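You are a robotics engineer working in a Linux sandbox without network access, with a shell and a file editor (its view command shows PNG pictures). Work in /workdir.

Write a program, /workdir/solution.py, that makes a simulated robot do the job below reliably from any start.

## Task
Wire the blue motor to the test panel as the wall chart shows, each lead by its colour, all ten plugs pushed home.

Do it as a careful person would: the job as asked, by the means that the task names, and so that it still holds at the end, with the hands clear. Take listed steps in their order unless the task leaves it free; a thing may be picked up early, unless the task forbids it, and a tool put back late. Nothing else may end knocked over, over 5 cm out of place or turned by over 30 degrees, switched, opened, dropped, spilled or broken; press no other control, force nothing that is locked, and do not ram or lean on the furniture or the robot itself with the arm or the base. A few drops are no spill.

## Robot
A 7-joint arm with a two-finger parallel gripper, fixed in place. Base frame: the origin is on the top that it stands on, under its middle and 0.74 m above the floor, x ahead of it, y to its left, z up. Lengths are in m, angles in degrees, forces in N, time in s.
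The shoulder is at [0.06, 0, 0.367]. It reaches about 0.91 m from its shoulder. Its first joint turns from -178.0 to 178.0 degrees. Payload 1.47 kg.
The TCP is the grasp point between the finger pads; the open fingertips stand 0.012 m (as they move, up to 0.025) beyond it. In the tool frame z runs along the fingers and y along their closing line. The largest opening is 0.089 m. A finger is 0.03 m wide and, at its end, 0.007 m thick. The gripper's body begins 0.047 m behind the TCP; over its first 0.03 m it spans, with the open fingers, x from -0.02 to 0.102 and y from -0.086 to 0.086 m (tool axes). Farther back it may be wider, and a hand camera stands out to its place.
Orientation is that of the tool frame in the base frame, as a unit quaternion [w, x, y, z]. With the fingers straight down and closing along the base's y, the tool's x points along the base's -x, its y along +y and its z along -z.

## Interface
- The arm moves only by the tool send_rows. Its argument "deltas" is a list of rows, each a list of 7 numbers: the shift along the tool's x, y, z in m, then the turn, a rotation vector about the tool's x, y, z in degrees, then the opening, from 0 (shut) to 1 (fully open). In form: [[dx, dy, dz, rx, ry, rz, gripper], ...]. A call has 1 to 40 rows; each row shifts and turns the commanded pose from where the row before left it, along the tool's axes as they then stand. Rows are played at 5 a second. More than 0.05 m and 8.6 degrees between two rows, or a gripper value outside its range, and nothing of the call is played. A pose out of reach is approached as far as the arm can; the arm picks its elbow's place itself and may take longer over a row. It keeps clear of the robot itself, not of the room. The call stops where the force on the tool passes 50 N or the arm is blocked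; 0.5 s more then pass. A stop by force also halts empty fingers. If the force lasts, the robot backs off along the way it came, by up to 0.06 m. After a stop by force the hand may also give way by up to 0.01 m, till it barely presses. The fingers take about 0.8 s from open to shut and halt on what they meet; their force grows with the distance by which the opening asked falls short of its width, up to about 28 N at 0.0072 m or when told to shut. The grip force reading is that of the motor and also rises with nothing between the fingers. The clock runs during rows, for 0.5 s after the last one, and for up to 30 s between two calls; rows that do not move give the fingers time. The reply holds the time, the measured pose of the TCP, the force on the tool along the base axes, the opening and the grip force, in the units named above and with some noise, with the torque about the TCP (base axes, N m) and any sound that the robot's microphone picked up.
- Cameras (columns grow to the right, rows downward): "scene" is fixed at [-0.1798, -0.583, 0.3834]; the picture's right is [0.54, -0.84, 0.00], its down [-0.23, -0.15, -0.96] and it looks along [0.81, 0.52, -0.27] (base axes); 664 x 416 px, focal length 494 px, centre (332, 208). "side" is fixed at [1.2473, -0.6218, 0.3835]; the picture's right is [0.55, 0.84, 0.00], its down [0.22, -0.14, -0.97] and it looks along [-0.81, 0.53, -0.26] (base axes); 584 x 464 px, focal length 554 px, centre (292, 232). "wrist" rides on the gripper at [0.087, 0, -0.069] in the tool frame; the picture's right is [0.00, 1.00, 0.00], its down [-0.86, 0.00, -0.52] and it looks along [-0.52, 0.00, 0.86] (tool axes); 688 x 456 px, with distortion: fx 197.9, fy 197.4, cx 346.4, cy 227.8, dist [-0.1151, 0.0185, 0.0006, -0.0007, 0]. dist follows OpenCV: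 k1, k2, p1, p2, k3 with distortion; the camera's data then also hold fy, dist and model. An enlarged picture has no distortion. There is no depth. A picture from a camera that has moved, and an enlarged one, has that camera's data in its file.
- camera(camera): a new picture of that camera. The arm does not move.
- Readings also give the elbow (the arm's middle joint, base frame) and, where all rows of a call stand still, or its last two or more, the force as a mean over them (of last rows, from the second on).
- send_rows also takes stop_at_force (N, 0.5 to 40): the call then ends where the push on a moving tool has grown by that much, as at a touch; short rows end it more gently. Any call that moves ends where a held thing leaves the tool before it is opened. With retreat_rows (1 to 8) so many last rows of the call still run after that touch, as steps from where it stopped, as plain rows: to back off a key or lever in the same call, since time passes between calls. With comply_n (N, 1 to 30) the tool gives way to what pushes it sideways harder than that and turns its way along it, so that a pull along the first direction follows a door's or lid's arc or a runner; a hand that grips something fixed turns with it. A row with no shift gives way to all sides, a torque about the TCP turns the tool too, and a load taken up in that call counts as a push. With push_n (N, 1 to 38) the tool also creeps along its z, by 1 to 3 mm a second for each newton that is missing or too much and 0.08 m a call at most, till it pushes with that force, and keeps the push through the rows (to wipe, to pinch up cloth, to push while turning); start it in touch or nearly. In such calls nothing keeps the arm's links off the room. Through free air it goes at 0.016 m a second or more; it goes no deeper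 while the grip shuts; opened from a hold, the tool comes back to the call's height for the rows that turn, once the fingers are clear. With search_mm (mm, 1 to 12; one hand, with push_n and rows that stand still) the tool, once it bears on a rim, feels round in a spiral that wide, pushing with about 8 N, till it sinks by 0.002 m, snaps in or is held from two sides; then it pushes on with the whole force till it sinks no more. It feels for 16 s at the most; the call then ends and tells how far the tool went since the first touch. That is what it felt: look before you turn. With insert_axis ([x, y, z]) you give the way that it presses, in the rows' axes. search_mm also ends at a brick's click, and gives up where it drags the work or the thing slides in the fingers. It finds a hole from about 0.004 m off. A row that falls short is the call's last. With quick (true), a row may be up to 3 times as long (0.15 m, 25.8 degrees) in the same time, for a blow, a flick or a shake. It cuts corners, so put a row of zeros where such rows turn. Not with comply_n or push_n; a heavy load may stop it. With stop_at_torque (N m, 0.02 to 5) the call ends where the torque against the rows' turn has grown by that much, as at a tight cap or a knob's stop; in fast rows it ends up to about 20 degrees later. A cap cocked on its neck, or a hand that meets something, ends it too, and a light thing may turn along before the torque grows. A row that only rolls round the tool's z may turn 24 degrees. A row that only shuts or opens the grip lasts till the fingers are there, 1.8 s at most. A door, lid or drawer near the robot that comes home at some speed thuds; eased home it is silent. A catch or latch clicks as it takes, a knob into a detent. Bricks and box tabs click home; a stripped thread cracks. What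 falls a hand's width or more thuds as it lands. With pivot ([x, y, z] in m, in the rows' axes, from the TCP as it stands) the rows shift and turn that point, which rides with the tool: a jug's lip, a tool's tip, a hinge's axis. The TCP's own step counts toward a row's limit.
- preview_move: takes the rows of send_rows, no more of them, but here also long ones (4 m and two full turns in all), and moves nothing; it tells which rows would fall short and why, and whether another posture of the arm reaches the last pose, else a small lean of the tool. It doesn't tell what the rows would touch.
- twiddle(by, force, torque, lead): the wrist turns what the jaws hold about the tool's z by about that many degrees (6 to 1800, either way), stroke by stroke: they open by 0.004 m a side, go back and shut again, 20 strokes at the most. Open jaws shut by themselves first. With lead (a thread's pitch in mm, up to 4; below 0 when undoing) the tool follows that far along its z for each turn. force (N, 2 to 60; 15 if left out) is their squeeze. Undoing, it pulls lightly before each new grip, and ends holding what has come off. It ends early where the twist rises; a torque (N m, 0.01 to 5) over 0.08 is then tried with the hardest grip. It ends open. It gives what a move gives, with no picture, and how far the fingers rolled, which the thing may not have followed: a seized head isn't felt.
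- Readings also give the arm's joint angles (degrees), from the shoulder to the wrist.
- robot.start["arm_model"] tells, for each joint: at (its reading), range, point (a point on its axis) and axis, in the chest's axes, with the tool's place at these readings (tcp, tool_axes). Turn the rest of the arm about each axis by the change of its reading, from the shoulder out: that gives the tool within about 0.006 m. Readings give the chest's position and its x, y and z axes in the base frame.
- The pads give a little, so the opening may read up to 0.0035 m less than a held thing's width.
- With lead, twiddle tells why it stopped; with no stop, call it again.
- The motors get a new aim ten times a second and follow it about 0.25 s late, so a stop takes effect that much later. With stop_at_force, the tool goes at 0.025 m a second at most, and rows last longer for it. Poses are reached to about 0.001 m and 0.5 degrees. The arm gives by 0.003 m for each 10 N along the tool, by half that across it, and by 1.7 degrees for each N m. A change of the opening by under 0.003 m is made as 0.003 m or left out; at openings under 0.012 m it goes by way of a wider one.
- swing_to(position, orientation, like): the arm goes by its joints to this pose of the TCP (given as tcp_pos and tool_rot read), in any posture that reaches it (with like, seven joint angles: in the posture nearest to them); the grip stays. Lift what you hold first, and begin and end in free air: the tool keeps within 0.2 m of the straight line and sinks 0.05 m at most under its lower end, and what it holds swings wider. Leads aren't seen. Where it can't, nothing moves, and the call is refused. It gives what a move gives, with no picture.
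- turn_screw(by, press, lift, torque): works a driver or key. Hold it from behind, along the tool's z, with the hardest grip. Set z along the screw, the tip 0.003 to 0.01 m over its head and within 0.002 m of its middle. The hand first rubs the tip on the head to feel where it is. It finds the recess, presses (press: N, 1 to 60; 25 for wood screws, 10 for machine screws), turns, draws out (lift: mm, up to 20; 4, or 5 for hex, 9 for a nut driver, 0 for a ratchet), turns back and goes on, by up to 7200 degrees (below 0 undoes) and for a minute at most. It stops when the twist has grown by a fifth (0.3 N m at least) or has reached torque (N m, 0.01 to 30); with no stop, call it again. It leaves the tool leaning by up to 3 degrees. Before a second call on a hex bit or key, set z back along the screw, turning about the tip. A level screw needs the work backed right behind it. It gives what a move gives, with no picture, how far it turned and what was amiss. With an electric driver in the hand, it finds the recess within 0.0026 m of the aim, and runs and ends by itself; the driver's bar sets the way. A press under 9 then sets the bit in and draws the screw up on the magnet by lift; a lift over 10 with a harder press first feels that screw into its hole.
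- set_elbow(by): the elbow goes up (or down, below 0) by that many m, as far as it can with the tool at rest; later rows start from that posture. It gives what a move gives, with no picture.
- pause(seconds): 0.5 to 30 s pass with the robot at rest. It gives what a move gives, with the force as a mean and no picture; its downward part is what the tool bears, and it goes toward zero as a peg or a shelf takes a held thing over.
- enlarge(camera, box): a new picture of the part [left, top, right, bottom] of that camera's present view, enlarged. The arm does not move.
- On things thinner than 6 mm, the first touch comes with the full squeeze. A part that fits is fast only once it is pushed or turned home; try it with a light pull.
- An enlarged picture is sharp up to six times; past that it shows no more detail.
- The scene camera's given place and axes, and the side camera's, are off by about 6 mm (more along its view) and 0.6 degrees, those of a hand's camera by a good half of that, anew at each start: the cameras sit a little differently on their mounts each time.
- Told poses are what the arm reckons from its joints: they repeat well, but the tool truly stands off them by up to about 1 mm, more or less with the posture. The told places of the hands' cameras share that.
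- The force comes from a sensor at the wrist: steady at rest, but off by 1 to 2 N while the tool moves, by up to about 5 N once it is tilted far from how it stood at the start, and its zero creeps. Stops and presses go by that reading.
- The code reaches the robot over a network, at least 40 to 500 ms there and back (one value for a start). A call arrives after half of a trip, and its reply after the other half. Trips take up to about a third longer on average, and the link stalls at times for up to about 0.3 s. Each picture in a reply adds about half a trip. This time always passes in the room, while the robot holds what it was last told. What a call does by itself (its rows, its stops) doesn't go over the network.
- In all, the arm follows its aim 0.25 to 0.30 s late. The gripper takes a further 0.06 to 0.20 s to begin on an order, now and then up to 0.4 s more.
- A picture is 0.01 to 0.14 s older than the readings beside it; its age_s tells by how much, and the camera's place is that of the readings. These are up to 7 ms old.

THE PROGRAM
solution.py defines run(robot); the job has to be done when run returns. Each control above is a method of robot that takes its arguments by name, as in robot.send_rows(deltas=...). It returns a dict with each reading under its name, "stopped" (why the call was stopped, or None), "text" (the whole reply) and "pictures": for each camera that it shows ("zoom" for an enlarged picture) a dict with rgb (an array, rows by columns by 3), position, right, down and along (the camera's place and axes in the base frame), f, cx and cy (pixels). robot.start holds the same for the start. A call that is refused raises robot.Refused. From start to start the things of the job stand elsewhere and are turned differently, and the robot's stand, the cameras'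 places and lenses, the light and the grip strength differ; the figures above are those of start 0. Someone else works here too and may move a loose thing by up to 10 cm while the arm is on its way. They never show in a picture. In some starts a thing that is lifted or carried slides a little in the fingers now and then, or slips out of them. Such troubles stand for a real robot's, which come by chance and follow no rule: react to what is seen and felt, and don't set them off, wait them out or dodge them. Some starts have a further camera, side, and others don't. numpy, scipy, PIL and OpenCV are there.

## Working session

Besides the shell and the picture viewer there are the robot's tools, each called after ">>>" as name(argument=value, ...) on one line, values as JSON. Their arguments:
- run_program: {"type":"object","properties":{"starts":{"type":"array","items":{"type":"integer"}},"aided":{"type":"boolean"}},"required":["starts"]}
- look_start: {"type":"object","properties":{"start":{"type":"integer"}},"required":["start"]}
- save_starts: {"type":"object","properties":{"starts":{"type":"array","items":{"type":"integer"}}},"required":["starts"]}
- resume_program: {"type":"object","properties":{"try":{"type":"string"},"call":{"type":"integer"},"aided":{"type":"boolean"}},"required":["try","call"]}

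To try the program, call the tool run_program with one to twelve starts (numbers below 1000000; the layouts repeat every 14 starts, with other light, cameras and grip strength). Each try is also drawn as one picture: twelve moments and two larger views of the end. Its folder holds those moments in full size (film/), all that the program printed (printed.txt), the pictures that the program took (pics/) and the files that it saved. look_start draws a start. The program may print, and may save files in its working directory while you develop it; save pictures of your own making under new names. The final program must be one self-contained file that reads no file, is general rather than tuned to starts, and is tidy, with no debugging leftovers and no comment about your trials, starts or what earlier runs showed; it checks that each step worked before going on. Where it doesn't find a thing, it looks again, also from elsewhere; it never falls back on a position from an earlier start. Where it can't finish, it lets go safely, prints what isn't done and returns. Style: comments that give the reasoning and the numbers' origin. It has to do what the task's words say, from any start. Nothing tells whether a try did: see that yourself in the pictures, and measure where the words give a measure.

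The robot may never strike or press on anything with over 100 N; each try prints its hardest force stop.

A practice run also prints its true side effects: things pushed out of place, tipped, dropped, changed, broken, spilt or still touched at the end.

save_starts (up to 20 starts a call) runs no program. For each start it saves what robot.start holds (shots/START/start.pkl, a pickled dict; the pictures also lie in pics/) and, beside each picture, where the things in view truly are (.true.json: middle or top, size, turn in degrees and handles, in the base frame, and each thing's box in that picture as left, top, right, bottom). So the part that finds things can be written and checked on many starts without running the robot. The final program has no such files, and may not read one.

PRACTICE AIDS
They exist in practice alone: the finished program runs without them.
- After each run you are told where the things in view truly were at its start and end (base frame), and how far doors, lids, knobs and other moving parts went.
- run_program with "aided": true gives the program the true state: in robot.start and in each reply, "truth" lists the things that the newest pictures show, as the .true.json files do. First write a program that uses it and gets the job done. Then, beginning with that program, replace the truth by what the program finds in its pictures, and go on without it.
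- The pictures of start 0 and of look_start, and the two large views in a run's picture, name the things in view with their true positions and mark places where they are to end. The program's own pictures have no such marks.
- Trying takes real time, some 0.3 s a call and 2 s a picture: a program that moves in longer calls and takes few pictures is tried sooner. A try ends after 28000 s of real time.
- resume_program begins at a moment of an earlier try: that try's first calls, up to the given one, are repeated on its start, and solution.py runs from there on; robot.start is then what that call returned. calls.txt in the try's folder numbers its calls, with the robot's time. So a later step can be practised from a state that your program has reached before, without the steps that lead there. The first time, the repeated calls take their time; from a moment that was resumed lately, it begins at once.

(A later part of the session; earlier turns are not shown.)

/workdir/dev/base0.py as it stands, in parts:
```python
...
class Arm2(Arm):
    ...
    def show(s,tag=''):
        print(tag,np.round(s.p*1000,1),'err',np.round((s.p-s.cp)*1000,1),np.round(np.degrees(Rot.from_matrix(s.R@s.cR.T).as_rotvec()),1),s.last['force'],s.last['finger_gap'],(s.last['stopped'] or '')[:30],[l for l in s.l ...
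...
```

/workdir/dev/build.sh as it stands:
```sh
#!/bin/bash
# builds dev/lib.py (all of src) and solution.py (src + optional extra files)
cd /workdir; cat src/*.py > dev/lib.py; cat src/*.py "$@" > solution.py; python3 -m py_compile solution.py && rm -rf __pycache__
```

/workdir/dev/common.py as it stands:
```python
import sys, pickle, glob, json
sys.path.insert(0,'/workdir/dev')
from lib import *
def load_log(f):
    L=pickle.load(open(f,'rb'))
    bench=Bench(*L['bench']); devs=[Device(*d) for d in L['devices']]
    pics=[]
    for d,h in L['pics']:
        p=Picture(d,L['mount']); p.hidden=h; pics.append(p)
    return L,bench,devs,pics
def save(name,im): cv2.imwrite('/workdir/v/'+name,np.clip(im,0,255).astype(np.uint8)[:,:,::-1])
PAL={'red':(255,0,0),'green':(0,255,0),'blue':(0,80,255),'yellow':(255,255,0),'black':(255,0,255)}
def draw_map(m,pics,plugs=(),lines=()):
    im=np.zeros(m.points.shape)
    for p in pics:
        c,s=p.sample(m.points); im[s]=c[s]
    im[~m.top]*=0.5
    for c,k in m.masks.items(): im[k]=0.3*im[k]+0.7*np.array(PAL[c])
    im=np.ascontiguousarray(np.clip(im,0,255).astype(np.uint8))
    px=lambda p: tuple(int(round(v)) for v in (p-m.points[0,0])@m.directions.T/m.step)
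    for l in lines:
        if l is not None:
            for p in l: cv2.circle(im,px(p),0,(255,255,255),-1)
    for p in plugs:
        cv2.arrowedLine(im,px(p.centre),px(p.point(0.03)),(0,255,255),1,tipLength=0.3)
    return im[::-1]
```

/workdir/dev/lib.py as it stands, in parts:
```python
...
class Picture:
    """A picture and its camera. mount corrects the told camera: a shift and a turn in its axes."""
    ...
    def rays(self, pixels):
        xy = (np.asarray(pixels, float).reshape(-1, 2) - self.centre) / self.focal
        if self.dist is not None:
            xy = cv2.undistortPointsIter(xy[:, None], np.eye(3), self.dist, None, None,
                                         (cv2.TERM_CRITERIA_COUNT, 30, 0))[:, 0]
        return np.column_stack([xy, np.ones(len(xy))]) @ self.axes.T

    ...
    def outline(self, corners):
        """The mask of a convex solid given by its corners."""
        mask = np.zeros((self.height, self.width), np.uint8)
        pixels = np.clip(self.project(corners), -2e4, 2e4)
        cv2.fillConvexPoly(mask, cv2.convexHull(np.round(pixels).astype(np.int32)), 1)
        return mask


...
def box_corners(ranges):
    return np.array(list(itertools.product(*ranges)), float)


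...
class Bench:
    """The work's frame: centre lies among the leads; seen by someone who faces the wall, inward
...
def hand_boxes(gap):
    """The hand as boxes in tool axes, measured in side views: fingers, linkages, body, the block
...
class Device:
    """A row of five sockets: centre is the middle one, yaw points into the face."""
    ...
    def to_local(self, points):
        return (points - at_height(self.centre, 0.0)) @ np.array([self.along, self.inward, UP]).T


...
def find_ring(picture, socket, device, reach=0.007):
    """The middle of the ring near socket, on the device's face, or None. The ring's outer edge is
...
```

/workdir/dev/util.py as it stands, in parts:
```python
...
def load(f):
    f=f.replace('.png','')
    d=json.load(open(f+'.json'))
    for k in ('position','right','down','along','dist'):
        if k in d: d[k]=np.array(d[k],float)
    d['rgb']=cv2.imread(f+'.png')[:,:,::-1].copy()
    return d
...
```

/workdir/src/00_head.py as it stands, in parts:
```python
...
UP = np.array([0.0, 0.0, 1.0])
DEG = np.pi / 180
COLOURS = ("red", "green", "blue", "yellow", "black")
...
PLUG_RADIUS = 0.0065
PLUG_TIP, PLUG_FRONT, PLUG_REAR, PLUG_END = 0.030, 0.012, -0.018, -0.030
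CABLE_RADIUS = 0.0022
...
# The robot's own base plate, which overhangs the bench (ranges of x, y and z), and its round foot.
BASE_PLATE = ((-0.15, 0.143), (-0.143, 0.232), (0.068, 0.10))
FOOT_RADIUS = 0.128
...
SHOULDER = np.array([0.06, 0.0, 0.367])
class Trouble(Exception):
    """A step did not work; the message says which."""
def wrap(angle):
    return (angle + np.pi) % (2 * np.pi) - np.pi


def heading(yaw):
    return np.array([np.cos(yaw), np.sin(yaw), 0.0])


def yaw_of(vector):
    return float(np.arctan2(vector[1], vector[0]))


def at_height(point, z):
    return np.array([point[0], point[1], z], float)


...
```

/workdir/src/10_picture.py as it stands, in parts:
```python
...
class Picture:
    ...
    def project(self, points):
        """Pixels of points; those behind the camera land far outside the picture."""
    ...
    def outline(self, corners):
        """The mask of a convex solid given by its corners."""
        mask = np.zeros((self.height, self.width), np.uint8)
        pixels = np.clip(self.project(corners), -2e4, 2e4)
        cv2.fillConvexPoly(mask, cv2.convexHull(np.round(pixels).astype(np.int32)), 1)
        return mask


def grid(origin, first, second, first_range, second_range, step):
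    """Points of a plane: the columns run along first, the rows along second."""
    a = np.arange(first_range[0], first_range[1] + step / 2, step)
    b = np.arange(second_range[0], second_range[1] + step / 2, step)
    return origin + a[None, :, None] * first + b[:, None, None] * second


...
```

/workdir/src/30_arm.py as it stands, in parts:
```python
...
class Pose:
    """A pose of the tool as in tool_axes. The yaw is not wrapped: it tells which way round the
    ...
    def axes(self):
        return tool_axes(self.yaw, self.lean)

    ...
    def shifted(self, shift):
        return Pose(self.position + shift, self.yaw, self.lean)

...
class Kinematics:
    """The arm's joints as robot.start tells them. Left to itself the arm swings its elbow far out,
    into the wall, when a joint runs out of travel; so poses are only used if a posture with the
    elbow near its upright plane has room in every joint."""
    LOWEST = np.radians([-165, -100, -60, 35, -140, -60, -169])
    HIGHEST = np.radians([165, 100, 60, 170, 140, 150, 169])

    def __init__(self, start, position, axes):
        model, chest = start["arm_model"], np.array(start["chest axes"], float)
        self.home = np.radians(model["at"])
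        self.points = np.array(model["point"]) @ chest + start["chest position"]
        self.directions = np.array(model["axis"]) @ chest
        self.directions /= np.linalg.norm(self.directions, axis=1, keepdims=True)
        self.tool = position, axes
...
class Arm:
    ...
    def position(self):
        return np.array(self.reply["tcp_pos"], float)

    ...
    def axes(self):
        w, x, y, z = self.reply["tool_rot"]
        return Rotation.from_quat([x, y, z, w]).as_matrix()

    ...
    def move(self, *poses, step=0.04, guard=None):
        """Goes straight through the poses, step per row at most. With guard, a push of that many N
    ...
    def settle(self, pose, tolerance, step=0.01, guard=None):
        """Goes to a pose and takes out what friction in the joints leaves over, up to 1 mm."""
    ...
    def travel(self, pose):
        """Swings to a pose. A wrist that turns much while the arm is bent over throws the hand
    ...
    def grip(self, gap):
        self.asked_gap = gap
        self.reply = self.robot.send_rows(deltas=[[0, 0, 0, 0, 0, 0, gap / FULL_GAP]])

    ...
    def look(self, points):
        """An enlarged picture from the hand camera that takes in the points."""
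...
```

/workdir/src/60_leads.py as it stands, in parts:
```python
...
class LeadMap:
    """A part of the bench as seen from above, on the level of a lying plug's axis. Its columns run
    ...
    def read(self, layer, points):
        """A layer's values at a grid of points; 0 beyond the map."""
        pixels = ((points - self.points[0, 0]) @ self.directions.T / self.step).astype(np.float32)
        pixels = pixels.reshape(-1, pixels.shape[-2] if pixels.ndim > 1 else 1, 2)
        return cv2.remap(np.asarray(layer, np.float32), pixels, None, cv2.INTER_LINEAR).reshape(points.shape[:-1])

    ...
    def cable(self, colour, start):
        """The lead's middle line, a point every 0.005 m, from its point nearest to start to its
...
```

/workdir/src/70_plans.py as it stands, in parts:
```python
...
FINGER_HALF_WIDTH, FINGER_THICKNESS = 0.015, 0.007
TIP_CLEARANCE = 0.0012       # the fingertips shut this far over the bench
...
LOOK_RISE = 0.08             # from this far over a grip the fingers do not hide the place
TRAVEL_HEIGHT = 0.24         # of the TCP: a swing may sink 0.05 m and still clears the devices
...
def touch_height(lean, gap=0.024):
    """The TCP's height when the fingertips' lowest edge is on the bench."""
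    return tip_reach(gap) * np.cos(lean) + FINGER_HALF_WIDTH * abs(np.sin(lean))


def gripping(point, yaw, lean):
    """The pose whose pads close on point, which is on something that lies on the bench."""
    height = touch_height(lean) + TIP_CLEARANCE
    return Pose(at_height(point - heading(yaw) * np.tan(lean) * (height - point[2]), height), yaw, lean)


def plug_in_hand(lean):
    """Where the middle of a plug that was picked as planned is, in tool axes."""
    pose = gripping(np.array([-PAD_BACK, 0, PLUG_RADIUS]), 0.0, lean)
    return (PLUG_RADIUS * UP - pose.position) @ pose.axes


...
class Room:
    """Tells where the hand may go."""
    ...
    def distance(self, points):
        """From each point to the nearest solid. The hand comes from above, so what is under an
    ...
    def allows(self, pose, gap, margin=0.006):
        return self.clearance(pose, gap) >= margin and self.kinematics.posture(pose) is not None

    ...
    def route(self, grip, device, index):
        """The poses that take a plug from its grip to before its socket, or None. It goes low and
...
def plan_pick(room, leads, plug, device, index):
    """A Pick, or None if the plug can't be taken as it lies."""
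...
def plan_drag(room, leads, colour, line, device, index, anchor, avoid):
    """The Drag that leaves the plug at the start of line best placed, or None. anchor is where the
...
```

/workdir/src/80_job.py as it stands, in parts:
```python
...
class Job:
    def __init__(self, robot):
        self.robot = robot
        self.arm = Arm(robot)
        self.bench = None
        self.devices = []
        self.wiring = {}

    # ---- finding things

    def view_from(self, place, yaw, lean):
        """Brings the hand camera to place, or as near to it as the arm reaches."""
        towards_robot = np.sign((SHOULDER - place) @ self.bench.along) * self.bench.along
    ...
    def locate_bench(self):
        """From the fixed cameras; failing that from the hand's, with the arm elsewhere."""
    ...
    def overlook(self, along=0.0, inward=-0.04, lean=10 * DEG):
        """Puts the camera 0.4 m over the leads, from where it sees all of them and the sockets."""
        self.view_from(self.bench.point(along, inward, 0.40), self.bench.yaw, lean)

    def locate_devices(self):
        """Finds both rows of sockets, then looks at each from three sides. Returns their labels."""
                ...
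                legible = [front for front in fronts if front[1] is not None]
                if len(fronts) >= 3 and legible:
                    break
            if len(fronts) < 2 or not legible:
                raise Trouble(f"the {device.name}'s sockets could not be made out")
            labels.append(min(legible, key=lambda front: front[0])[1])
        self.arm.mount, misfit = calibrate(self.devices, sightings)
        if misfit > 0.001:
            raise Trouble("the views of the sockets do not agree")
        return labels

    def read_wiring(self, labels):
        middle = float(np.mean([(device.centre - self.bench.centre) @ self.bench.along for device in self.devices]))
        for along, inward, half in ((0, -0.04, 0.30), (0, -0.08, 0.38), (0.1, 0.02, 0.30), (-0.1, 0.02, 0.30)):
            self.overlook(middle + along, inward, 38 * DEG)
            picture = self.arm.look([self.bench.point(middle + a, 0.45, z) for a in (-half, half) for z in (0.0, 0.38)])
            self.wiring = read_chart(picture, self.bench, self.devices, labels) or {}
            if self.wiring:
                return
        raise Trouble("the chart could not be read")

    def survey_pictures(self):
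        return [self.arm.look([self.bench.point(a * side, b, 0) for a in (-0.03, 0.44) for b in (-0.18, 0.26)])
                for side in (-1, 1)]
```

View /workdir/v/a.png

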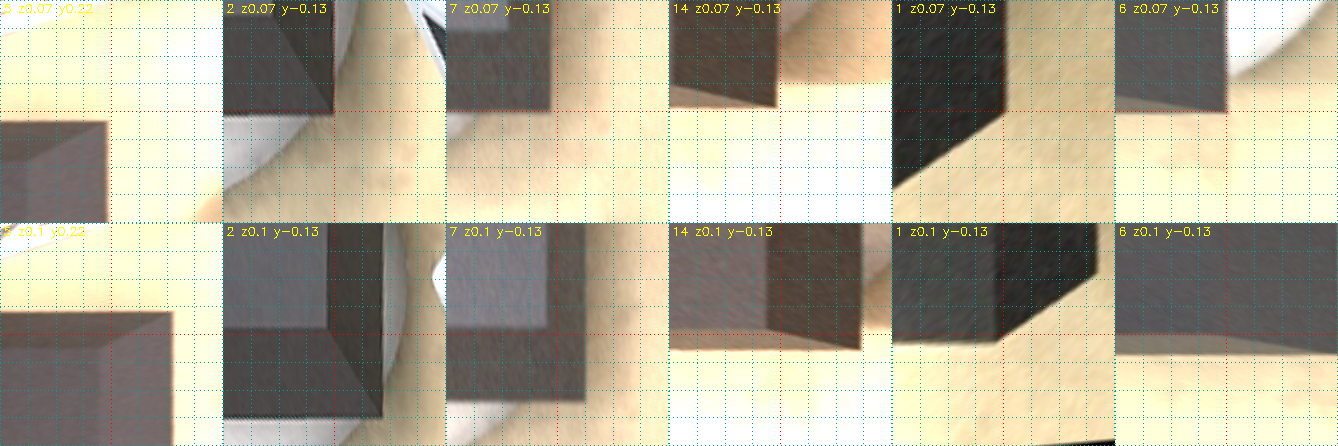

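```bash
cd /workdir
python3 - <<'E'
s=open('/workdir/src/00_head.py').read()
s=s.replace('((-0.15, 0.143), (-0.143, 0.232), (0.068, 0.10))','((-0.15, 0.140), (-0.130, 0.217), (0.070, 0.102))')
open('/workdir/src/00_head.py','w').write(s)
s=open('/workdir/src/30_arm.py').read()
s=s.replace('[165, 100, 60, 170, 140, 150, 169]','[165, 100, 60, 178, 140, 150, 169]')
open('/workdir/src/30_arm.py','w').write(s)
s=open('/workdir/src/80_job.py').read()
s=s.replace('''        self.wiring = {}

''','''        self.wiring = {}
        self.room = None
        self.home = set()        # (colour, end) of the plugs that are in their sockets
        self.avoid = []          # (colour, place) where a grip did not work

''',1)
s=s.replace('''            raise Trouble("the views of the sockets do not agree")
''','''            raise Trouble("the views of the sockets do not agree")
        self.room = Room(self.arm.kinematics, self.devices)
        # From now on the bench's middle is 0.14 m before the faces, half way along them.
        faces = np.mean([device.centre for device in self.devices], axis=0)
        self.bench.centre = at_height(faces - 0.14 * self.bench.inward, 0.0)
''')
s=s.replace('''        middle = float(np.mean([(device.centre - self.bench.centre) @ self.bench.along for device in self.devices]))
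''','').replace('self.overlook(middle + along, inward, 38 * DEG)','self.overlook(along, inward, 38 * DEG)').replace('self.bench.point(middle + a, 0.45, z)','self.bench.point(a, 0.45, z)')
a=s.index('    def survey_pictures')
s=s[:a]+'''    def survey(self, along=0.0):
        """Maps all the leads from above, in two enlarged pictures."""
        self.overlook(along, -0.03, -4 * DEG)
        pictures = [self.arm.look([self.bench.point(a * side, b, 0) for a in (-0.03, 0.46) for b in (-0.24, 0.24)])
                    for side in (-1, 1)]
        return LeadMap(pictures, self.room.outlines, self.bench.centre, self.bench.yaw - np.pi / 2,
                       ((-0.52, 0.52), (-0.26, 0.28)), 0.001)

    def close_look(self, grip, point):
        """Maps the bench round point from over a grip."""
        self.arm.move(grip.shifted(LOOK_RISE * UP))
        ranges = ((-0.065, 0.05), (-0.045, 0.045))
        corners = [point + a * heading(grip.yaw) + b * heading(grip.yaw + np.pi / 2) for a, b in itertools.product(*ranges)]
        return LeadMap([self.arm.look(corners)], self.room.outlines, point, grip.yaw, ranges, 0.0005)

    # ---- gripping

    def rise(self):
        if self.arm.position[2] < TRAVEL_HEIGHT - 0.005:
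            self.arm.move(self.arm.pose.at_height(TRAVEL_HEIGHT))

    def take(self, grip, gap, thickness):
        """Comes down until the fingertips touch the bench, backs off a little and shuts."""
        arm = self.arm
        arm.grip(gap)
        arm.move(grip.shifted(0.03 * UP))
        level = touch_height(grip.lean, gap)
        if arm.move(grip.at_height(level + 0.004), guard=5):
            arm.move(grip.at_height(level - 0.003), step=0.0015, guard=3)
        # Lower than 0.003 m over the bench's level they can't be standing on a cable.
        touched = arm.position[2]
        if touched > level + 0.003:
            raise Trouble(f"the fingers came down on something, {touched - level:.4f} m over the bench")
        arm.settle(grip.at_height(touched + TIP_CLEARANCE), 0.0004)
        arm.grip(0.0)
        if not thickness[0] < arm.gap < thickness[1]:
            raise Trouble(f"the fingers shut at {arm.gap:.4f} m")
        return touched - level

    def let_go(self, gap=0.024):
        self.arm.grip(gap)
        self.arm.move(self.arm.pose.shifted(0.03 * UP), guard=8)
        self.rise()

    def drag(self, drag):
        """Pinches a cable, moves it and lays it down again."""
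        arm = self.arm
        arm.grip(drag.gap)
        arm.travel(drag.pinch.at_height(TRAVEL_HEIGHT))
        point = at_height(drag.pinch.position, PLUG_RADIUS)
        leads = self.close_look(drag.pinch, point)
        # The map is on a plug's level; the cable is lower, so it lies further along the rays.
        pixels = leads.points[leads.masks[drag.colour]]
        pixels = pixels + (pixels - leads.camera) * (PLUG_RADIUS - CABLE_RADIUS) / (leads.camera[2] - PLUG_RADIUS)
        if len(pixels):
            nearest = pixels[np.argmin(np.linalg.norm(pixels - point, axis=1))]
            pixels = pixels[np.linalg.norm(pixels - nearest, axis=1) < FINGER_HALF_WIDTH]
        if len(pixels) < 200 or np.linalg.norm(nearest - point) > 0.015:
            raise Trouble(f"the {drag.colour} cable is not where it was")
        direction = np.linalg.eigh(np.cov(pixels.T))[1][:, 2]
        yaw = drag.pinch.yaw + wrap(2 * (yaw_of(direction) - drag.pinch.yaw)) / 2
        pinch = gripping(pixels.mean(axis=0), yaw, 0.0)
        if not self.room.allows(pinch, drag.gap, 0.003):
            raise Trouble(f"there is no room to pinch the {drag.colour} cable")
        self.take(pinch, drag.gap, (0.0008, 0.0062))
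        # It is lifted over the plugs that lie about; a snag ends the move.
        lifted = arm.pose.shifted(0.018 * UP)
        arm.move(lifted, lifted.shifted(drag.shift), guard=6)
        arm.move(arm.pose.at_height(pinch.position[2] + 0.006), guard=4)
        self.let_go(0.016)

    def pick(self, pick):
        """Looks at the plug from close by, and takes it. Returns the plan as it then stands."""
        arm = self.arm
        arm.grip(pick.gap)
        arm.travel(pick.grip.at_height(TRAVEL_HEIGHT))
        for _ in range(3):
            leads = self.close_look(pick.grip, pick.plug.centre)
            plugs = [plug for plug in leads.plugs(pick.plug.colour) if abs(wrap(plug.yaw - pick.plug.yaw)) < 1.0]
            if not plugs:
                raise Trouble(f"the {pick.plug.colour} plug is not where it was")
            moved = np.linalg.norm(plugs[0].centre - pick.plug.centre)
            before, pick = pick, plan_pick(self.room, leads, plugs[0], pick.device, pick.index)
            if pick is None or abs(pick.grip.yaw - before.grip.yaw) > 1.0:
                raise Trouble(f"the {before.plug.colour} plug can't be taken as it lies")
            if moved < 0.012:
                break
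        self.bench_level = self.take(pick.grip, pick.gap, (0.0110, 0.0148))
        return pick

    def look_at_hand(self, lean):
        arm = self.arm
        centre = arm.position + arm.axes @ plug_in_hand(lean)
        ahead = heading(arm.pose.yaw)
        return arm.look([centre + a * ahead + b * arm.axes[:, 1] for a in (-0.045, 0.055) for b in (-0.02, 0.02)])

    def insert(self, pick):
        arm, device = self.arm, pick.device
        lean = pick.grip.lean
        held = plug_in_hand(lean)
        self.look_at_hand(lean)
        if not arm.move(*pick.route, guard=8):
            raise Trouble(f"the {pick.plug.colour} lead was held back on its way")
        if arm.gap < 0.011:
            raise Trouble(f"the {pick.plug.colour} plug slipped out of the fingers")
        self.look_at_hand(lean)
        end = pick.route[-1]
        socket = device.socket(pick.index)

        def with_tip_at(depth, aim):
            """The pose that has the pin's tip so deep in a hole at aim."""
            return Pose(aim + (depth - PLUG_TIP) * device.inward - end.axes @ held, end.yaw, lean)

        aim = socket + self.bench_level * UP
        ready = with_tip_at(-0.012, aim)
        if not arm.move(ready.at_height(end.position[2]), ready, guard=8):
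            raise Trouble("something is in the way before the socket")
        arm.settle(ready, 0.0004)
        picture = self.look_at_hand(lean)
        ring = find_ring(picture, socket, device)
        log("ring", None if ring is None else np.round(device.to_local(ring) - device.to_local(socket), 4), "level", round(self.bench_level, 4), arm.force)
        if ring is not None:
            aim = aim + ((ring - socket) @ device.along) * device.along
        arm.settle(with_tip_at(-0.004, aim), 0.0004, guard=6)
        offset = arm.pose.position - with_tip_at(-0.004, aim).position
        offset -= (offset @ device.inward) * device.inward
        aim = aim + offset

        def depth():
            return float((arm.position - with_tip_at(0, aim).position) @ device.inward)

        zero = arm.force
        arm.move(with_tip_at(0.010, aim), step=0.002, guard=7)
        log("in", round(depth(), 4), np.round((arm.force - zero) @ np.array([device.along, device.inward, UP]).T, 1), arm.heard)
        if depth() < 0.004:
            self.look_at_hand(lean)
            raise Trouble("the pin missed the hole")
        asked, trace = depth(), []
        snapped = "snap" in arm.heard
        while not snapped:
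            asked += 0.0025
            arm.move(with_tip_at(asked, aim), step=0.00125)
            push = -(arm.force - zero) @ device.inward
            trace.append((round(depth() * 1000, 1), round(push)))
            snapped = "snap" in arm.heard
            if push > 42 or depth() > 0.023:
                break
        log("push", snapped, " ".join(f"{d}:{f}" for d, f in trace))
        arm.move(with_tip_at(depth() - 0.0005, aim))
        self.look_at_hand(lean)
        self.let_go(0.021)
        return snapped

    # ---- choosing what to do

    def loose_ends(self, leads, colour):
        """(end, plug or None, line) for each end of a lead that is not in its socket yet."""
        sockets = [device.socket(index) for device, index in self.wiring[colour]]
        ends = [end for end in (0, 1) if (colour, end) not in self.home]
        plugs = [plug for plug in leads.plugs(colour) if not any(
            self.is_in_socket(plug, leads.camera, sockets[end], self.wiring[colour][end][0]) for end in (0, 1) if end not in ends)]
        plugs = plugs[:len(ends)]
        line = leads.cable(colour, plugs[0].point(PLUG_FRONT) if plugs else sockets[1 - ends[0]])
        if line is None:
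            return [(ends[0], plugs[0], None)] if len(plugs) == len(ends) == 1 else []
        if not plugs:
            line = line[::-1]
        if len(ends) == 1:
            return [(ends[0], plugs[0] if plugs else None, line)]
        second = leads.cable(colour, plugs[1].point(PLUG_FRONT)) if len(plugs) > 1 else line[::-1]
        found = list(zip(plugs + [None, None], (line, second)))
        # The ends go to the devices as they lie, so that the lead is not crossed over itself.
        if (line[0] - second[0]) @ (sockets[0] - sockets[1]) < 0:
            found.reverse()
        return [(end, plug, line) for end, (plug, line) in enumerate(found)]

    @staticmethod
    def is_in_socket(plug, camera, socket, device):
        """Whether a plug on the map is really the one in a socket, seen against the bench."""
        raised = camera + (plug.centre - camera) * (camera[2] - socket[2]) / (camera[2] - plug.centre[2])
        return np.linalg.norm(raised - socket + PLUG_FRONT * device.inward) < 0.025

    def next_step(self, leads):
        """The best thing to do next as (colour, end, Pick or Drag), or None. A lead that is begun
        is finished first; then comes the one nearest to the devices, before cables hang over it."""
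        steps = []
        for colour in COLOURS:
            begun = [end for end in (0, 1) if (colour, end) in self.home]
            if len(begun) == 2:
                continue
            ends = self.loose_ends(leads, colour)
            lines = [line for _, _, line in ends if line is not None]
            rank = -1.0 if begun else float(np.percentile(self.room.distance(lines[0]), 25)) if lines else 0.0
            for end, plug, line in ends:
                avoid = [place for name, place in self.avoid if name == colour]
                if plug is not None and all(np.linalg.norm(plug.centre - place) > 0.008 for place in avoid):
                    pick = plan_pick(self.room, leads, plug, *self.wiring[colour][end])
                    if pick is not None:
                        # Of two ends the nearer goes first, which draws the other into reach.
                        steps.append((rank + 0.01 * np.linalg.norm(plug.centre - SHOULDER), colour, end, pick))
                        continue
                if line is not None:
                    device, index = self.wiring[colour][1 - end]
                    anchor = device.socket(index) - 0.045 * device.inward if begun else None
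                    drag = plan_drag(self.room, leads, colour, line, *self.wiring[colour][end], anchor, avoid)
                    if drag is not None:
                        steps.append((rank + 0.04 + drag.cost, colour, end, drag))
        return min(steps, key=lambda step: step[0])[1:] if steps else None

    def recover(self):
        """Lays down whatever is held, away from the faces, and goes up."""
        arm = self.arm
        if arm.asked_gap == 0 and arm.gap > 0.0008 and arm.position[2] > 0.04:
            for _ in range(4):
                if self.room.distance(at_height(arm.position, 0.01)) < 0.11:
                    arm.move(arm.pose.shifted(-0.03 * heading(arm.pose.yaw)), guard=8)
            arm.move(arm.pose.at_height(touch_height(arm.pose.lean) + 0.004), guard=4)
        self.let_go()

    def wire(self):
        for _ in range(40):
            if len(self.home) == 10:
                break
            step = self.next_step(self.survey())
            if step is None:
                raise Trouble("no plug can be got at")
            colour, end, plan = step
            log(colour, end, type(plan).__name__)
            try:
                if isinstance(plan, Drag):
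                    self.avoid.append((colour, at_height(plan.pinch.position, 0.004)))
                    self.drag(plan)
                else:
                    self.avoid.append((colour, plan.plug.centre))
                    self.insert(self.pick(plan))
                    self.home.add((colour, end))
            except Trouble as trouble:
                log("TROUBLE", trouble)
                self.recover()


'''
open('/workdir/src/80_job.py','w').write(s)
E
cat > src/90_run.py <<'E'
def run(robot):
    job = Job(robot)
    try:
        job.locate_bench()
        job.read_wiring(job.locate_devices())
        job.wire()
        job.survey()
    except Trouble as trouble:
        print("Not done:", trouble)
E
cat > dev/debug.py <<'E'


# ---- development only
import pickle as _pickle
_JOB=[None]; _N=[0]
def log(*a):
    j=_JOB[0]
    with open('log.txt','a') as f: print(f"[{_N[0]} t{j.arm.reply['clock']:.0f}]",*a,file=f)
class _Spy:
    def __init__(s,robot): s.__dict__['r']=robot
    def __getattr__(s,k):
        v=getattr(s.r,k)
        if k in ('start','Refused') or not callable(v): return v
        def f(**kw):
            _N[0]+=1
            r=v(**kw)
            with open('trace.txt','a') as g:
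                print(_N[0],k,{a:b for a,b in kw.items() if a not in ('deltas',)},len(kw.get('deltas',[])),'t',r.get('clock'),r.get('tcp_pos'),'F',r.get('force'),'gap',r.get('finger_gap'),'J',r.get('joint angles'),'STOP' if r.get('stopped') else '',r.get('stopped') or '',[l for l in r['text'].splitlines() if 'heard' in l or 'short' in l or 'reach' in l],file=g)
            if k=='enlarge':
                a=_JOB[0].arm
                _pickle.dump(dict(data=r['pictures']['zoom'],tcp=a.position,axes=a.axes,gap=a.gap,mount=a.mount,pose=(a.pose.position,a.pose.yaw,a.pose.lean),truth=r.get('truth')),open(f'look{_N[0]:04d}.pkl','wb'))
            return r
        return f
_init=Job.__init__
def _i(self,robot):
    _init(self,_Spy(robot)); _JOB[0]=self
Job.__init__=_i
_next=Job.next_step
def _n(self,leads):
    _pickle.dump(dict(bench=(self.bench.centre,self.bench.yaw),devices=[(d.centre,d.yaw,d.name) for d in self.devices],mount=self.arm.mount,home=set(self.home),avoid=list(self.avoid),
        wiring={c:[(d.name,i) for d,i in w] for c,w in self.wiring.items()},n=_N[0]),open(f'state{_N[0]:04d}.pkl','wb'))
    return _next(self,leads)
Job.next_step=_n
E
dev/build.sh dev/debug.py
```

```text
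(no output)
```

>>> run_program(starts=[3,1], aided=true)

```text
start 3: the program ran to its end; ended at 975 s after 662 calls; force stops 0; side effects: none; picture: runs/010_start3/film.png
truly, at the start (base frame, m): red test lead middle [0.644, -0.147, 0.003]; red plug middle [0.411, -0.136, 0.006], turned -141.0 degrees; red plug middle [0.876, -0.157, 0.006], turned -122.0 degrees; black test lead middle [0.503, -0.103, 0.003]; black plug middle [0.273, -0.095, 0.006], turned -86.0 degrees; black plug middle [0.735, -0.125, 0.006], turned 76.0 degrees; yellow test lead middle [0.592, -0.051, 0.004]; yellow plug middle [0.362, -0.072, 0.006], turned -90.0 degrees; yellow plug middle [0.824, -0.041, 0.006], turned -164.0 degrees; blue test lead middle [0.51, -0.068, 0.004]; blue plug middle [0.291, -0.14, 0.006], turned 93.0 degrees; blue plug middle [0.74, -0.033, 0.006], turned -78.0 degrees; green test lead middle [0.642, 0.012, 0.003]; green plug middle [0.411, -0.014, 0.006], turned -141.0 degrees; green plug middle [0.874, 0.039, 0.006], turned -104.0 degrees
truly, at the end (base frame, m): red test lead middle [0.68, -0.142, 0.003]; red plug middle [0.45, -0.136, 0.007], turned -91.0 degrees; red plug middle [0.909, -0.162, 0.007], turned -90.0 degrees; black test lead middle [0.376, -0.084, 0.003]; black plug middle [0.143, -0.071, 0.007], turned -87.0 degrees; black plug middle [0.607, -0.091, 0.007], turned -83.0 degrees; yellow test lead middle [0.509, -0.067, 0.03]; yellow plug middle [0.347, 0.022, 0.062], turned 8.0 degrees; yellow plug middle [0.647, 0.023, 0.062], turned 1.0 degrees; blue test lead middle [0.61, -0.057, 0.037]; blue plug middle [0.448, 0.037, 0.062], turned 8.0 degrees; blue plug middle [0.748, 0.036, 0.062],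 turned -46.0 degrees; green test lead middle [0.642, 0.012, 0.003]; green plug middle [0.411, -0.014, 0.007], turned -84.0 degrees; green plug middle [0.874, 0.039, 0.007], turned -85.0 degrees; rewound blue motor middle [0.668, 0.126, 0.07], turned 7.0 degrees

start 1: the program ran to its end; ended at 889 s after 662 calls; force stops 0; side effects: none; picture: runs/010_start1/film.png
truly, at the start (base frame, m): red test lead middle [0.42, 0.154, 0.003]; red plug middle [0.647, 0.19, 0.006], turned -101.0 degrees; red plug middle [0.193, 0.115, 0.006], turned 98.0 degrees; black test lead middle [0.562, 0.147, 0.004]; black plug middle [0.793, 0.153, 0.006], turned 76.0 degrees; black plug middle [0.33, 0.157, 0.007], turned -166.0 degrees; yellow test lead middle [0.515, 0.111, 0.003]; yellow plug middle [0.746, 0.119, 0.006], turned 61.0 degrees; yellow plug middle [0.3, 0.045, 0.006], turned 104.0 degrees; blue test lead middle [0.652, 0.064, 0.003]; blue plug middle [0.885, 0.053, 0.006], turned -4.0 degrees; blue plug middle [0.42, 0.075, 0.006], turned 57.0 degrees; green test lead middle [0.425, 0.009, 0.003]; green plug middle [0.655, 0.047, 0.006], turned 42.0 degrees; green plug middle [0.195, -0.03, 0.006], turned 79.0 degrees; rewound blue motor middle [0.44, -0.118, 0.07], turned 178.0 degrees
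truly, at the end (base frame, m): red test lead middle [0.563, 0.073, 0.029]; red plug middle [0.706, -0.02, 0.062], turned -128.0 degrees; red plug middle [0.443, -0.019, 0.062], turned 8.0 degrees; black test lead middle [0.499, 0.072, 0.035]; black plug middle [0.641, -0.041, 0.062], turned -161.0 degrees; black plug middle [0.409, -0.017, 0.062], turned 14.0 degrees; yellow test lead middle [0.605, 0.084, 0.03]; yellow plug middle [0.77, 0.002, 0.062], turned -161.0 degrees; yellow plug middle [0.477, -0.02, 0.062], turned 13.0 degrees; blue test lead middle [0.507, 0.067, 0.032]; blue plug middle [0.674, -0.031, 0.062], turned -161.0 degrees; blue plug middle [0.375, -0.017, 0.062], turned 20.0 degrees; green test lead middle [0.557, 0.083, 0.021]; green plug middle [0.738, -0.009, 0.062], turned -21.0 degrees; green plug middle [0.339, 0.048, 0.007], turned 113.0 degrees; grey test panel middle [0.734, -0.102, 0.07], turned -161.0 degrees
Not done: no plug can be got at
```

```bash
cd /workdir; cut -c1-170 runs/010_start1/log.txt | head -120; echo; cut -c1-170 runs/010_start3/log.txt | head -70
```

```text
[19 t16] green 0 Pick
[23 t27] TROUBLE the green plug is not where it was
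[29 t37] blue 1 Pick
[50 t67] ring [-0.0004 -0.      0.0004] level 0.0006 [ 0.1 -0.5  0.3]
[52 t70] in 0.0085 [ 1.5 -4.6 -1.4] 
[58 t76] push True 9.2:5 11.1:6 12.3:10 13.3:12 15.6:13 17.5:15
[66 t83] blue 0 Pick
[70 t89] TROUBLE the blue plug is not where it was
[76 t96] blue 0 Drag
[97 t126] blue 0 Pick
[116 t153] ring [-0.0002 -0.      0.0008] level 0.0013 [ 0.2 -0.2  0.2]
[119 t157] in 0.0056 [ 2.  -4.9  0.2] 
[130 t168] push True 5.6:3 5.8:5 6.8:8 11.5:4 11.8:7 12.5:10 12.9:11 13.5:13 13.9:16 14.2:18 18.6:16
[138 t175] green 0 Drag
[159 t204] green 0 Pick
[163 t214] TROUBLE the green plug is not where it was
[169 t223] green 0 Drag
[187 t253] yellow 1 Pick
[209 t286] ring [ 0.0007 -0.      0.0006] level 0.0025 [ 0.2 -0.9  0.3]
[214 t292] in 0.0055 [ 0.2 -0.9 -0.4] 
[222 t300] push True 5.5:4 5.8:7 10.5:4 11.4:6 12.1:9 12.9:12 13.7:14 17.8:12
[230 t307] yellow 0 Pick
[234 t314] TROUBLE the yellow plug is not where it was
[240 t320] yellow 0 Drag
[261 t348] yellow 0 Pick
[283 t377] ring [0.0012 0.     0.0009] level 0.0012 [-0.1 -0.5  0.3]
[288 t383] in 0.006 [ 2.7 -5.1  0.6] 
[300 t395] push True 6.0:4 6.5:6 6.9:8 12.0:6 12.6:8 12.8:10 13.3:12 13.7:15 14.2:18 14.4:19 15.0:22 19.2:20
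[308 t404] red 1 Pick
[331 t444] ring None level 0.0003 [ 0.3 -0.3  0.1]
[336 t450] in 0.0055 [ 0.3 -0.1  0.7] 
[345 t459] push True 5.5:5 5.6:10 10.3:5 10.8:9 11.2:11 12.0:15 12.5:18 13.1:21 17.4:18
[353 t467] red 0 Pick
[375 t500] ring [ 0.0002 -0.      0.0008] level 0.0015 [ 0.2 -0.2 -0.2]
[380 t505] in 0.0071 [ 2.1 -4.1 -0.1] 
[388 t513] push True 7.1:4 10.0:3 12.2:4 12.7:6 13.2:7 14.4:9 16.7:10 18.4:10
[396 t520] black 1 Pick
[416 t553] ring [-0.      0.      0.0009] level 0.0007 [0.3 0.3 0.2]
[421 t559] in 0.006 [ 0.3 -0.7  0.2] 
[429 t567] push True 5.8:5 8.3:5 11.0:5 11.4:7 12.4:11 13.0:15 14.0:19 17.1:17
[437 t575] black 0 Pick
[441 t581] TROUBLE the black plug is not where it was
[447 t589] black 0 Drag
[468 t620] black 0 Pick
[487 t650] ring [-0.0008  0.      0.0008] level 0.0013 [0.8 0.2 0.1]
[492 t656] in 0.0081 [ 2.2 -3.5  0. ] 
[499 t663] push True 9.7:3 11.1:3 13.4:4 14.0:5 15.1:8 15.9:10 18.5:9
[507 t671] green 0 Drag
[528 t702] green 0 Pick
[532 t707] TROUBLE the green plug is not where it was
[538 t713] green 0 Drag
[558 t743] green 0 Pick
[562 t748] TROUBLE the green plug is not where it was
[568 t754] green 0 Drag
[588 t785] green 0 Pick
[592 t790] TROUBLE the green plug is not where it was
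[598 t797] green 0 Drag
[621 t832] green 0 Pick
[640 t866] ring [0.0007 0.     0.0009] level 0.0009 [0.5 0.8 0.5]
[643 t870] in 0.0061 [ 2.8 -5.3  1.9] 
[654 t881] push True 6.1:5 6.6:6 7.4:7 12.0:6 12.4:8 13.0:10 13.8:12 14.2:15 14.4:16 15.1:19 19.1:17

[19 t19] blue 0 Pick
[24 t30] TROUBLE the blue plug is not where it was
[31 t41] yellow 0 Pick
[35 t49] TROUBLE the yellow plug is not where it was
[41 t56] green 0 Drag
[45 t64] TROUBLE the green cable is not where it was
[51 t71] yellow 1 Pick
[70 t104] ring [ 0.0003 -0.      0.0014] level 0.0003 [-0.1  0.1  0.4]
[73 t108] in 0.0064 [-2.4 -5.6  0.3] 
[83 t119] push True 6.4:4 6.8:6 10.6:5 11.8:6 12.2:8 12.9:10 13.7:13 14.0:14 14.5:16 18.4:15
[91 t126] yellow 0 Drag
[99 t138] TROUBLE the fingers came down on something, 0.0037 m over the bench
[105 t145] yellow 0 Drag
[109 t153] TROUBLE the yellow cable is not where it was
[115 t160] yellow 0 Drag
[119 t168] TROUBLE the yellow cable is not where it was
[125 t175] yellow 0 Drag
[129 t183] TROUBLE the yellow cable is not where it was
[135 t191] yellow 0 Drag
[143 t203] TROUBLE the fingers came down on something, 0.0041 m over the bench
[149 t209] yellow 0 Drag
[167 t240] yellow 0 Pick
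[189 t275] ring [0.001  0.     0.0011] level 0.0005 [-0.2 -0.2  0. ]
[194 t281] in 0.0085 [-2.  -2.8  0.7] 
[199 t286] push True 9.4:3 11.8:3 13.2:6 15.3:8 17.2:8
[207 t294] green 0 Drag
[211 t302] TROUBLE the green cable is not where it was
[217 t309] green 0 Drag
[221 t316] TROUBLE the green cable is not where it was
[227 t323] green 0 Drag
[231 t330] TROUBLE the green cable is not where it was
[237 t338] blue 0 Pick
[241 t345] TROUBLE the blue plug can't be taken as it lies
[247 t352] green 0 Drag
[251 t359] TROUBLE the green cable is not where it was
[257 t366] green 0 Drag
[261 t374] TROUBLE the green cable is not where it was
[267 t380] black 0 Pick
[272 t390] TROUBLE the black plug is not where it was
[279 t399] blue 0 Drag
[283 t407] TROUBLE the blue cable is not where it was
[289 t414] blue 1 Drag
[294 t424] TROUBLE the blue cable is not where it was
[301 t436] blue 1 Drag
[306 t446] TROUBLE the blue cable is not where it was
[313 t458] red 0 Pick
[321 t471] TROUBLE the fingers came down on something, 0.0037 m over the bench
[327 t479] green 0 Drag
[331 t486] TROUBLE the green cable is not where it was
[337 t494] green 0 Drag
[341 t501] TROUBLE the green cable is not where it was
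[347 t510] blue 0 Drag
[351 t518] TROUBLE the blue cable is not where it was
[357 t525] blue 1 Drag
[376 t561] blue 0 Pick
[381 t571] TROUBLE the blue plug is not where it was
[388 t581] blue 1 Pick
[407 t609] ring [-0.0007  0.      0.0013] level 0.0003 [ 0.2 -0.4  0.1]
[410 t613] in 0.0067 [-1.9 -3.7  0.3] 
[422 t626] push True 6.7:3 7.0:4 7.9:6 12.9:4 13.2:7 13.6:8 14.0:10 14.7:12 15.1:14 15.6:16 16.1:17 18.7:15
[430 t633] blue 0 Pick
[434 t641] TROUBLE the blue plug is not where it was
[440 t648] blue 0 Drag
[461 t678] blue 0 Drag
[466 t689] TROUBLE the blue cable is not where it was
[473 t699] blue 0 Drag
[481 t713] TROUBLE the fingers came down on something, 0.0035 m over the bench
[487 t720] blue 0 Drag
[508 t750] blue 0 Drag
[526 t778] blue 0 Pick
```

```bash
cd /workdir; cat >> dev/common.py <<'E'
def look(run,n):
    d=pickle.load(open(f'/workdir/runs/{run}/look{n:04d}.pkl','rb'))
    p=Picture(d['data'],d['mount']); p.info=d
    for ranges in hand_boxes(d['gap'])[:1] + hand_boxes(d['gap'])[5:]:
        p.hidden |= p.outline(d['tcp'] + box_corners(ranges) @ d['axes'].T)
    return p
def state(run,n=9999):
    fs=[f for f in sorted(glob.glob(f'/workdir/runs/{run}/state*.pkl')) if int(f[-8:-4])<=n]
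    S=pickle.load(open(fs[-1],'rb')); S['bench']=Bench(*S['bench']); S['devices']=[Device(*d) for d in S['devices']]
    return S
def tile(ims,cols,w=None):
    if w: ims=[cv2.resize(np.ascontiguousarray(np.clip(i,0,255).astype(np.uint8)),(w,int(i.shape[0]*w/i.shape[1])),interpolation=cv2.INTER_AREA) for i in ims]
    H=max(i.shape[0] for i in ims); W=max(i.shape[1] for i in ims)
    out=np.zeros((H*((len(ims)+cols-1)//cols),W*cols,3),np.uint8)
    for k,i in enumerate(ims): out[k//cols*H:k//cols*H+i.shape[0],k%cols*W:k%cols*W+i.shape[1]]=i
    save('a.png',out)
def label(im,t):
    im=np.ascontiguousarray(np.clip(im,0,255).astype(np.uint8)); s=im.shape[1]/500
    cv2.putText(im,str(t),(4,int(22*s)),0,0.8*s,(255,0,255),max(1,int(2*s))); return im
E
cat > dev/show.py <<'E'
from common import *
# show.py cols width run:n,n,n ...
ims=[]
for a in sys.argv[3:]:
    run,ns=a.split(':')
    for n in ns.split(','):
        ims.append(label(look(run,int(n)).rgb,f'{run[4:]} {n}'))
tile(ims,int(sys.argv[1]),int(sys.argv[2]))
E
cat > dev/t7.py <<'E'
from common import *
ims=[]
for a in sys.argv[1:]:
    run,ns=a.split(':')
    for n in ns.split(','):
        p=look(run,int(n)); S=state(run,int(n)); room=Room(None,S['devices'])
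        pos,yaw,lean=p.info['pose']
        point=at_height(pos+0.014*heading(yaw),0.0065)
        im=p.rgb.copy(); im[p.hidden>0]//=2
        m=LeadMap([p],room.outlines,point,yaw,((-0.065, 0.05), (-0.045, 0.045)),0.0005)
        plugs=[q for c in COLOURS for q in m.plugs(c)]
        print(run,n,[(q.colour,round(q.likeness,2)) for q in plugs],m.seen.sum()*m.step**2)
        ims+=[label(im,n),draw_map(m,[p],plugs)]
tile(ims,6,230)
E
python3 dev/t7.py 010_start1:23,70,163,234,33,101 010_start3:24,35,45,109,211,241
```

```text
010_start1 23 [] 0.0
010_start1 70 [] 0.0
010_start1 163 [] 0.0
010_start1 234 [] 0.0Traceback (most recent call last):
  File "/workdir/dev/t7.py", line 6, in <module>
    p=look(run,int(n)); S=state(run,int(n)); room=Room(None,S['devices'])
  File "/workdir/dev/common.py", line 28, in look
    d=pickle.load(open(f'/workdir/runs/{run}/look{n:04d}.pkl','rb'))
                  ~~~~^^^^^^^^^^^^^^^^^^^^^^^^^^^^^^^^^^^^^^^^^^^^^
FileNotFoundError: [Errno 2] No such file or directory: '/workdir/runs/010_start1/look0033.pkl'
```

View /workdir/v/a.png

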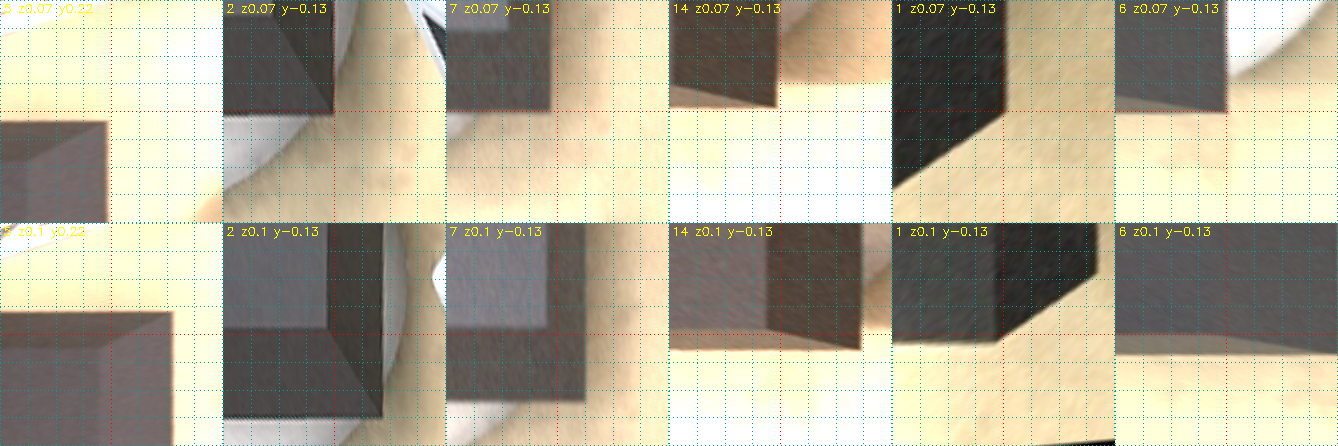

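```bash
cd /workdir; python3 - <<'E'
s=open('/workdir/src/10_picture.py').read()
a=s.index('        """The mask of a convex solid'); b=s.index('def grid')
s=s[:a]+'''        """The mask of a convex solid given by its corners. What lies behind the camera is cut off."""
        depth = (corners - self.position) @ self.axes[:, 2] - 0.02
        cuts = [corners[i] + (corners[j] - corners[i]) * depth[i] / (depth[i] - depth[j])
                for i in np.flatnonzero(depth > 0) for j in np.flatnonzero(depth <= 0)]
        mask = np.zeros((self.height, self.width), np.uint8)
        if np.any(depth > 0):
            pixels = self.project(np.array([*corners[depth > 0], *cuts])).astype(np.float32)
            frame = np.array([(0, 0), (self.width, 0), (self.width, self.height), (0, self.height)], np.float32)
            area, part = cv2.intersectConvexConvex(cv2.convexHull(pixels), frame)
            if area > 0:
                cv2.fillConvexPoly(mask, np.round(part).astype(np.int32), 1)
        return mask


'''+s[b:]
open('/workdir/src/10_picture.py','w').write(s)
E
dev/build.sh dev/debug.py; python3 dev/t7.py 010_start1:23,70,163,234,441,532 010_start3:24,35,45,109,211,241
```

```text
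010_start1 23 [('green', 0.91)] 0.01011
010_start1 70 [('blue', 0.92)] 0.0101805
010_start1 163 [('green', 0.87)] 0.01023525
010_start1 234 [('yellow', 0.91)] 0.010045499999999999
010_start1 441 [('black', 0.84)] 0.01018575
010_start1 532 [('green', 0.92)] 0.010121749999999999
010_start3 24 [('blue', 0.93)] 0.010230999999999999
010_start3 35 [('yellow', 0.89)] 0.01026175
010_start3 45 [('green', 0.54)] 0.00887275
010_start3 109 [('yellow', 0.54)] 0.0088755
010_start3 211 [] 0.00891525
010_start3 241 [('red', 0.92), ('blue', 0.92)] 0.01019375
```

View /workdir/v/a.png

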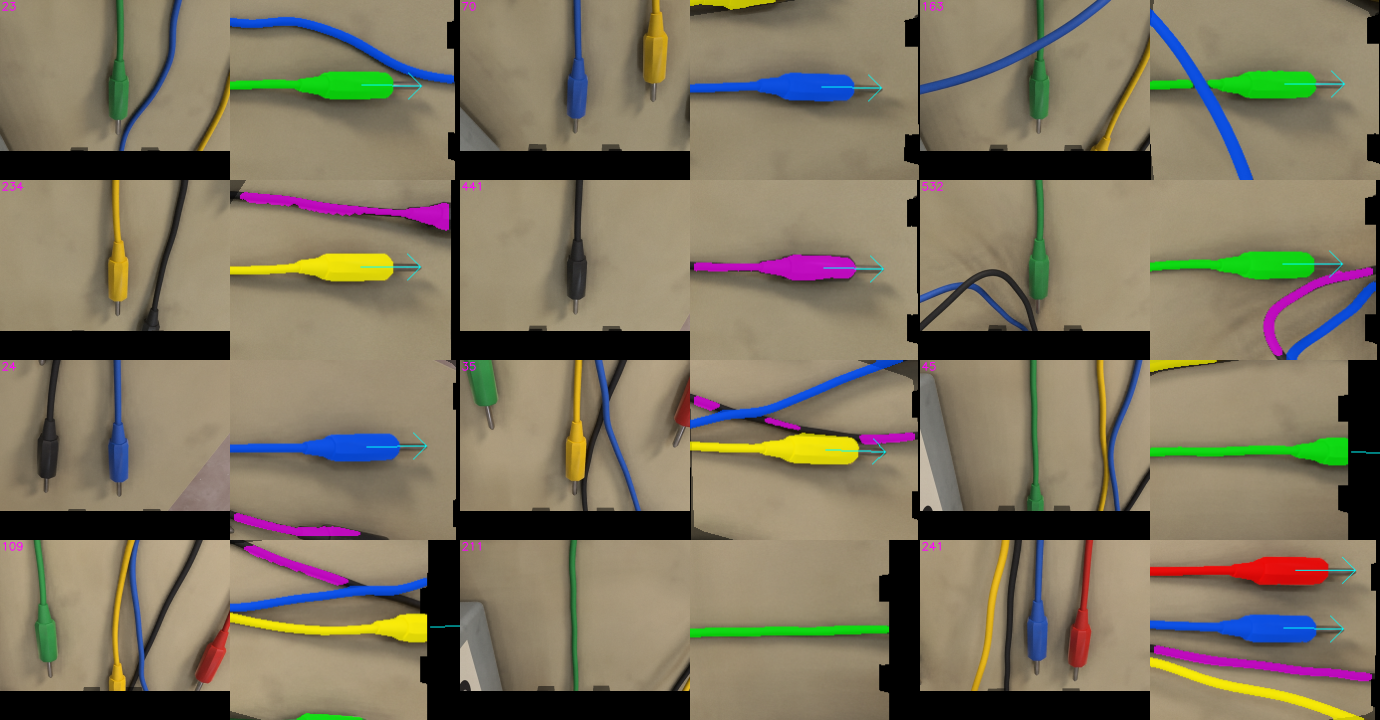

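```bash
cd /workdir; ls runs/010_start1/film | head -20; ls runs/010_start1/look0{03,04,05,06}*; python3 dev/show.py 4 340 010_start1:$(ls runs/010_start1/look0{03,04,05,06}* | sed 's/.*look0*//;s/.pkl//' | tail -7 | tr '\n' ',' )19 
```

```text
00_0s.png
01_37s.png
02_78s.png
03_99s.png
04_146s.png
05_206s.png
06_295s.png
07_412s.png
08_580s.png
09_681s.png
10_797s.png
11_889s.png
runs/010_start1/look0034.pkl
runs/010_start1/look0042.pkl
runs/010_start1/look0044.pkl
runs/010_start1/look0050.pkl
runs/010_start1/look0060.pkl
runs/010_start1/look0065.pkl
runs/010_start1/look0066.pkl
```

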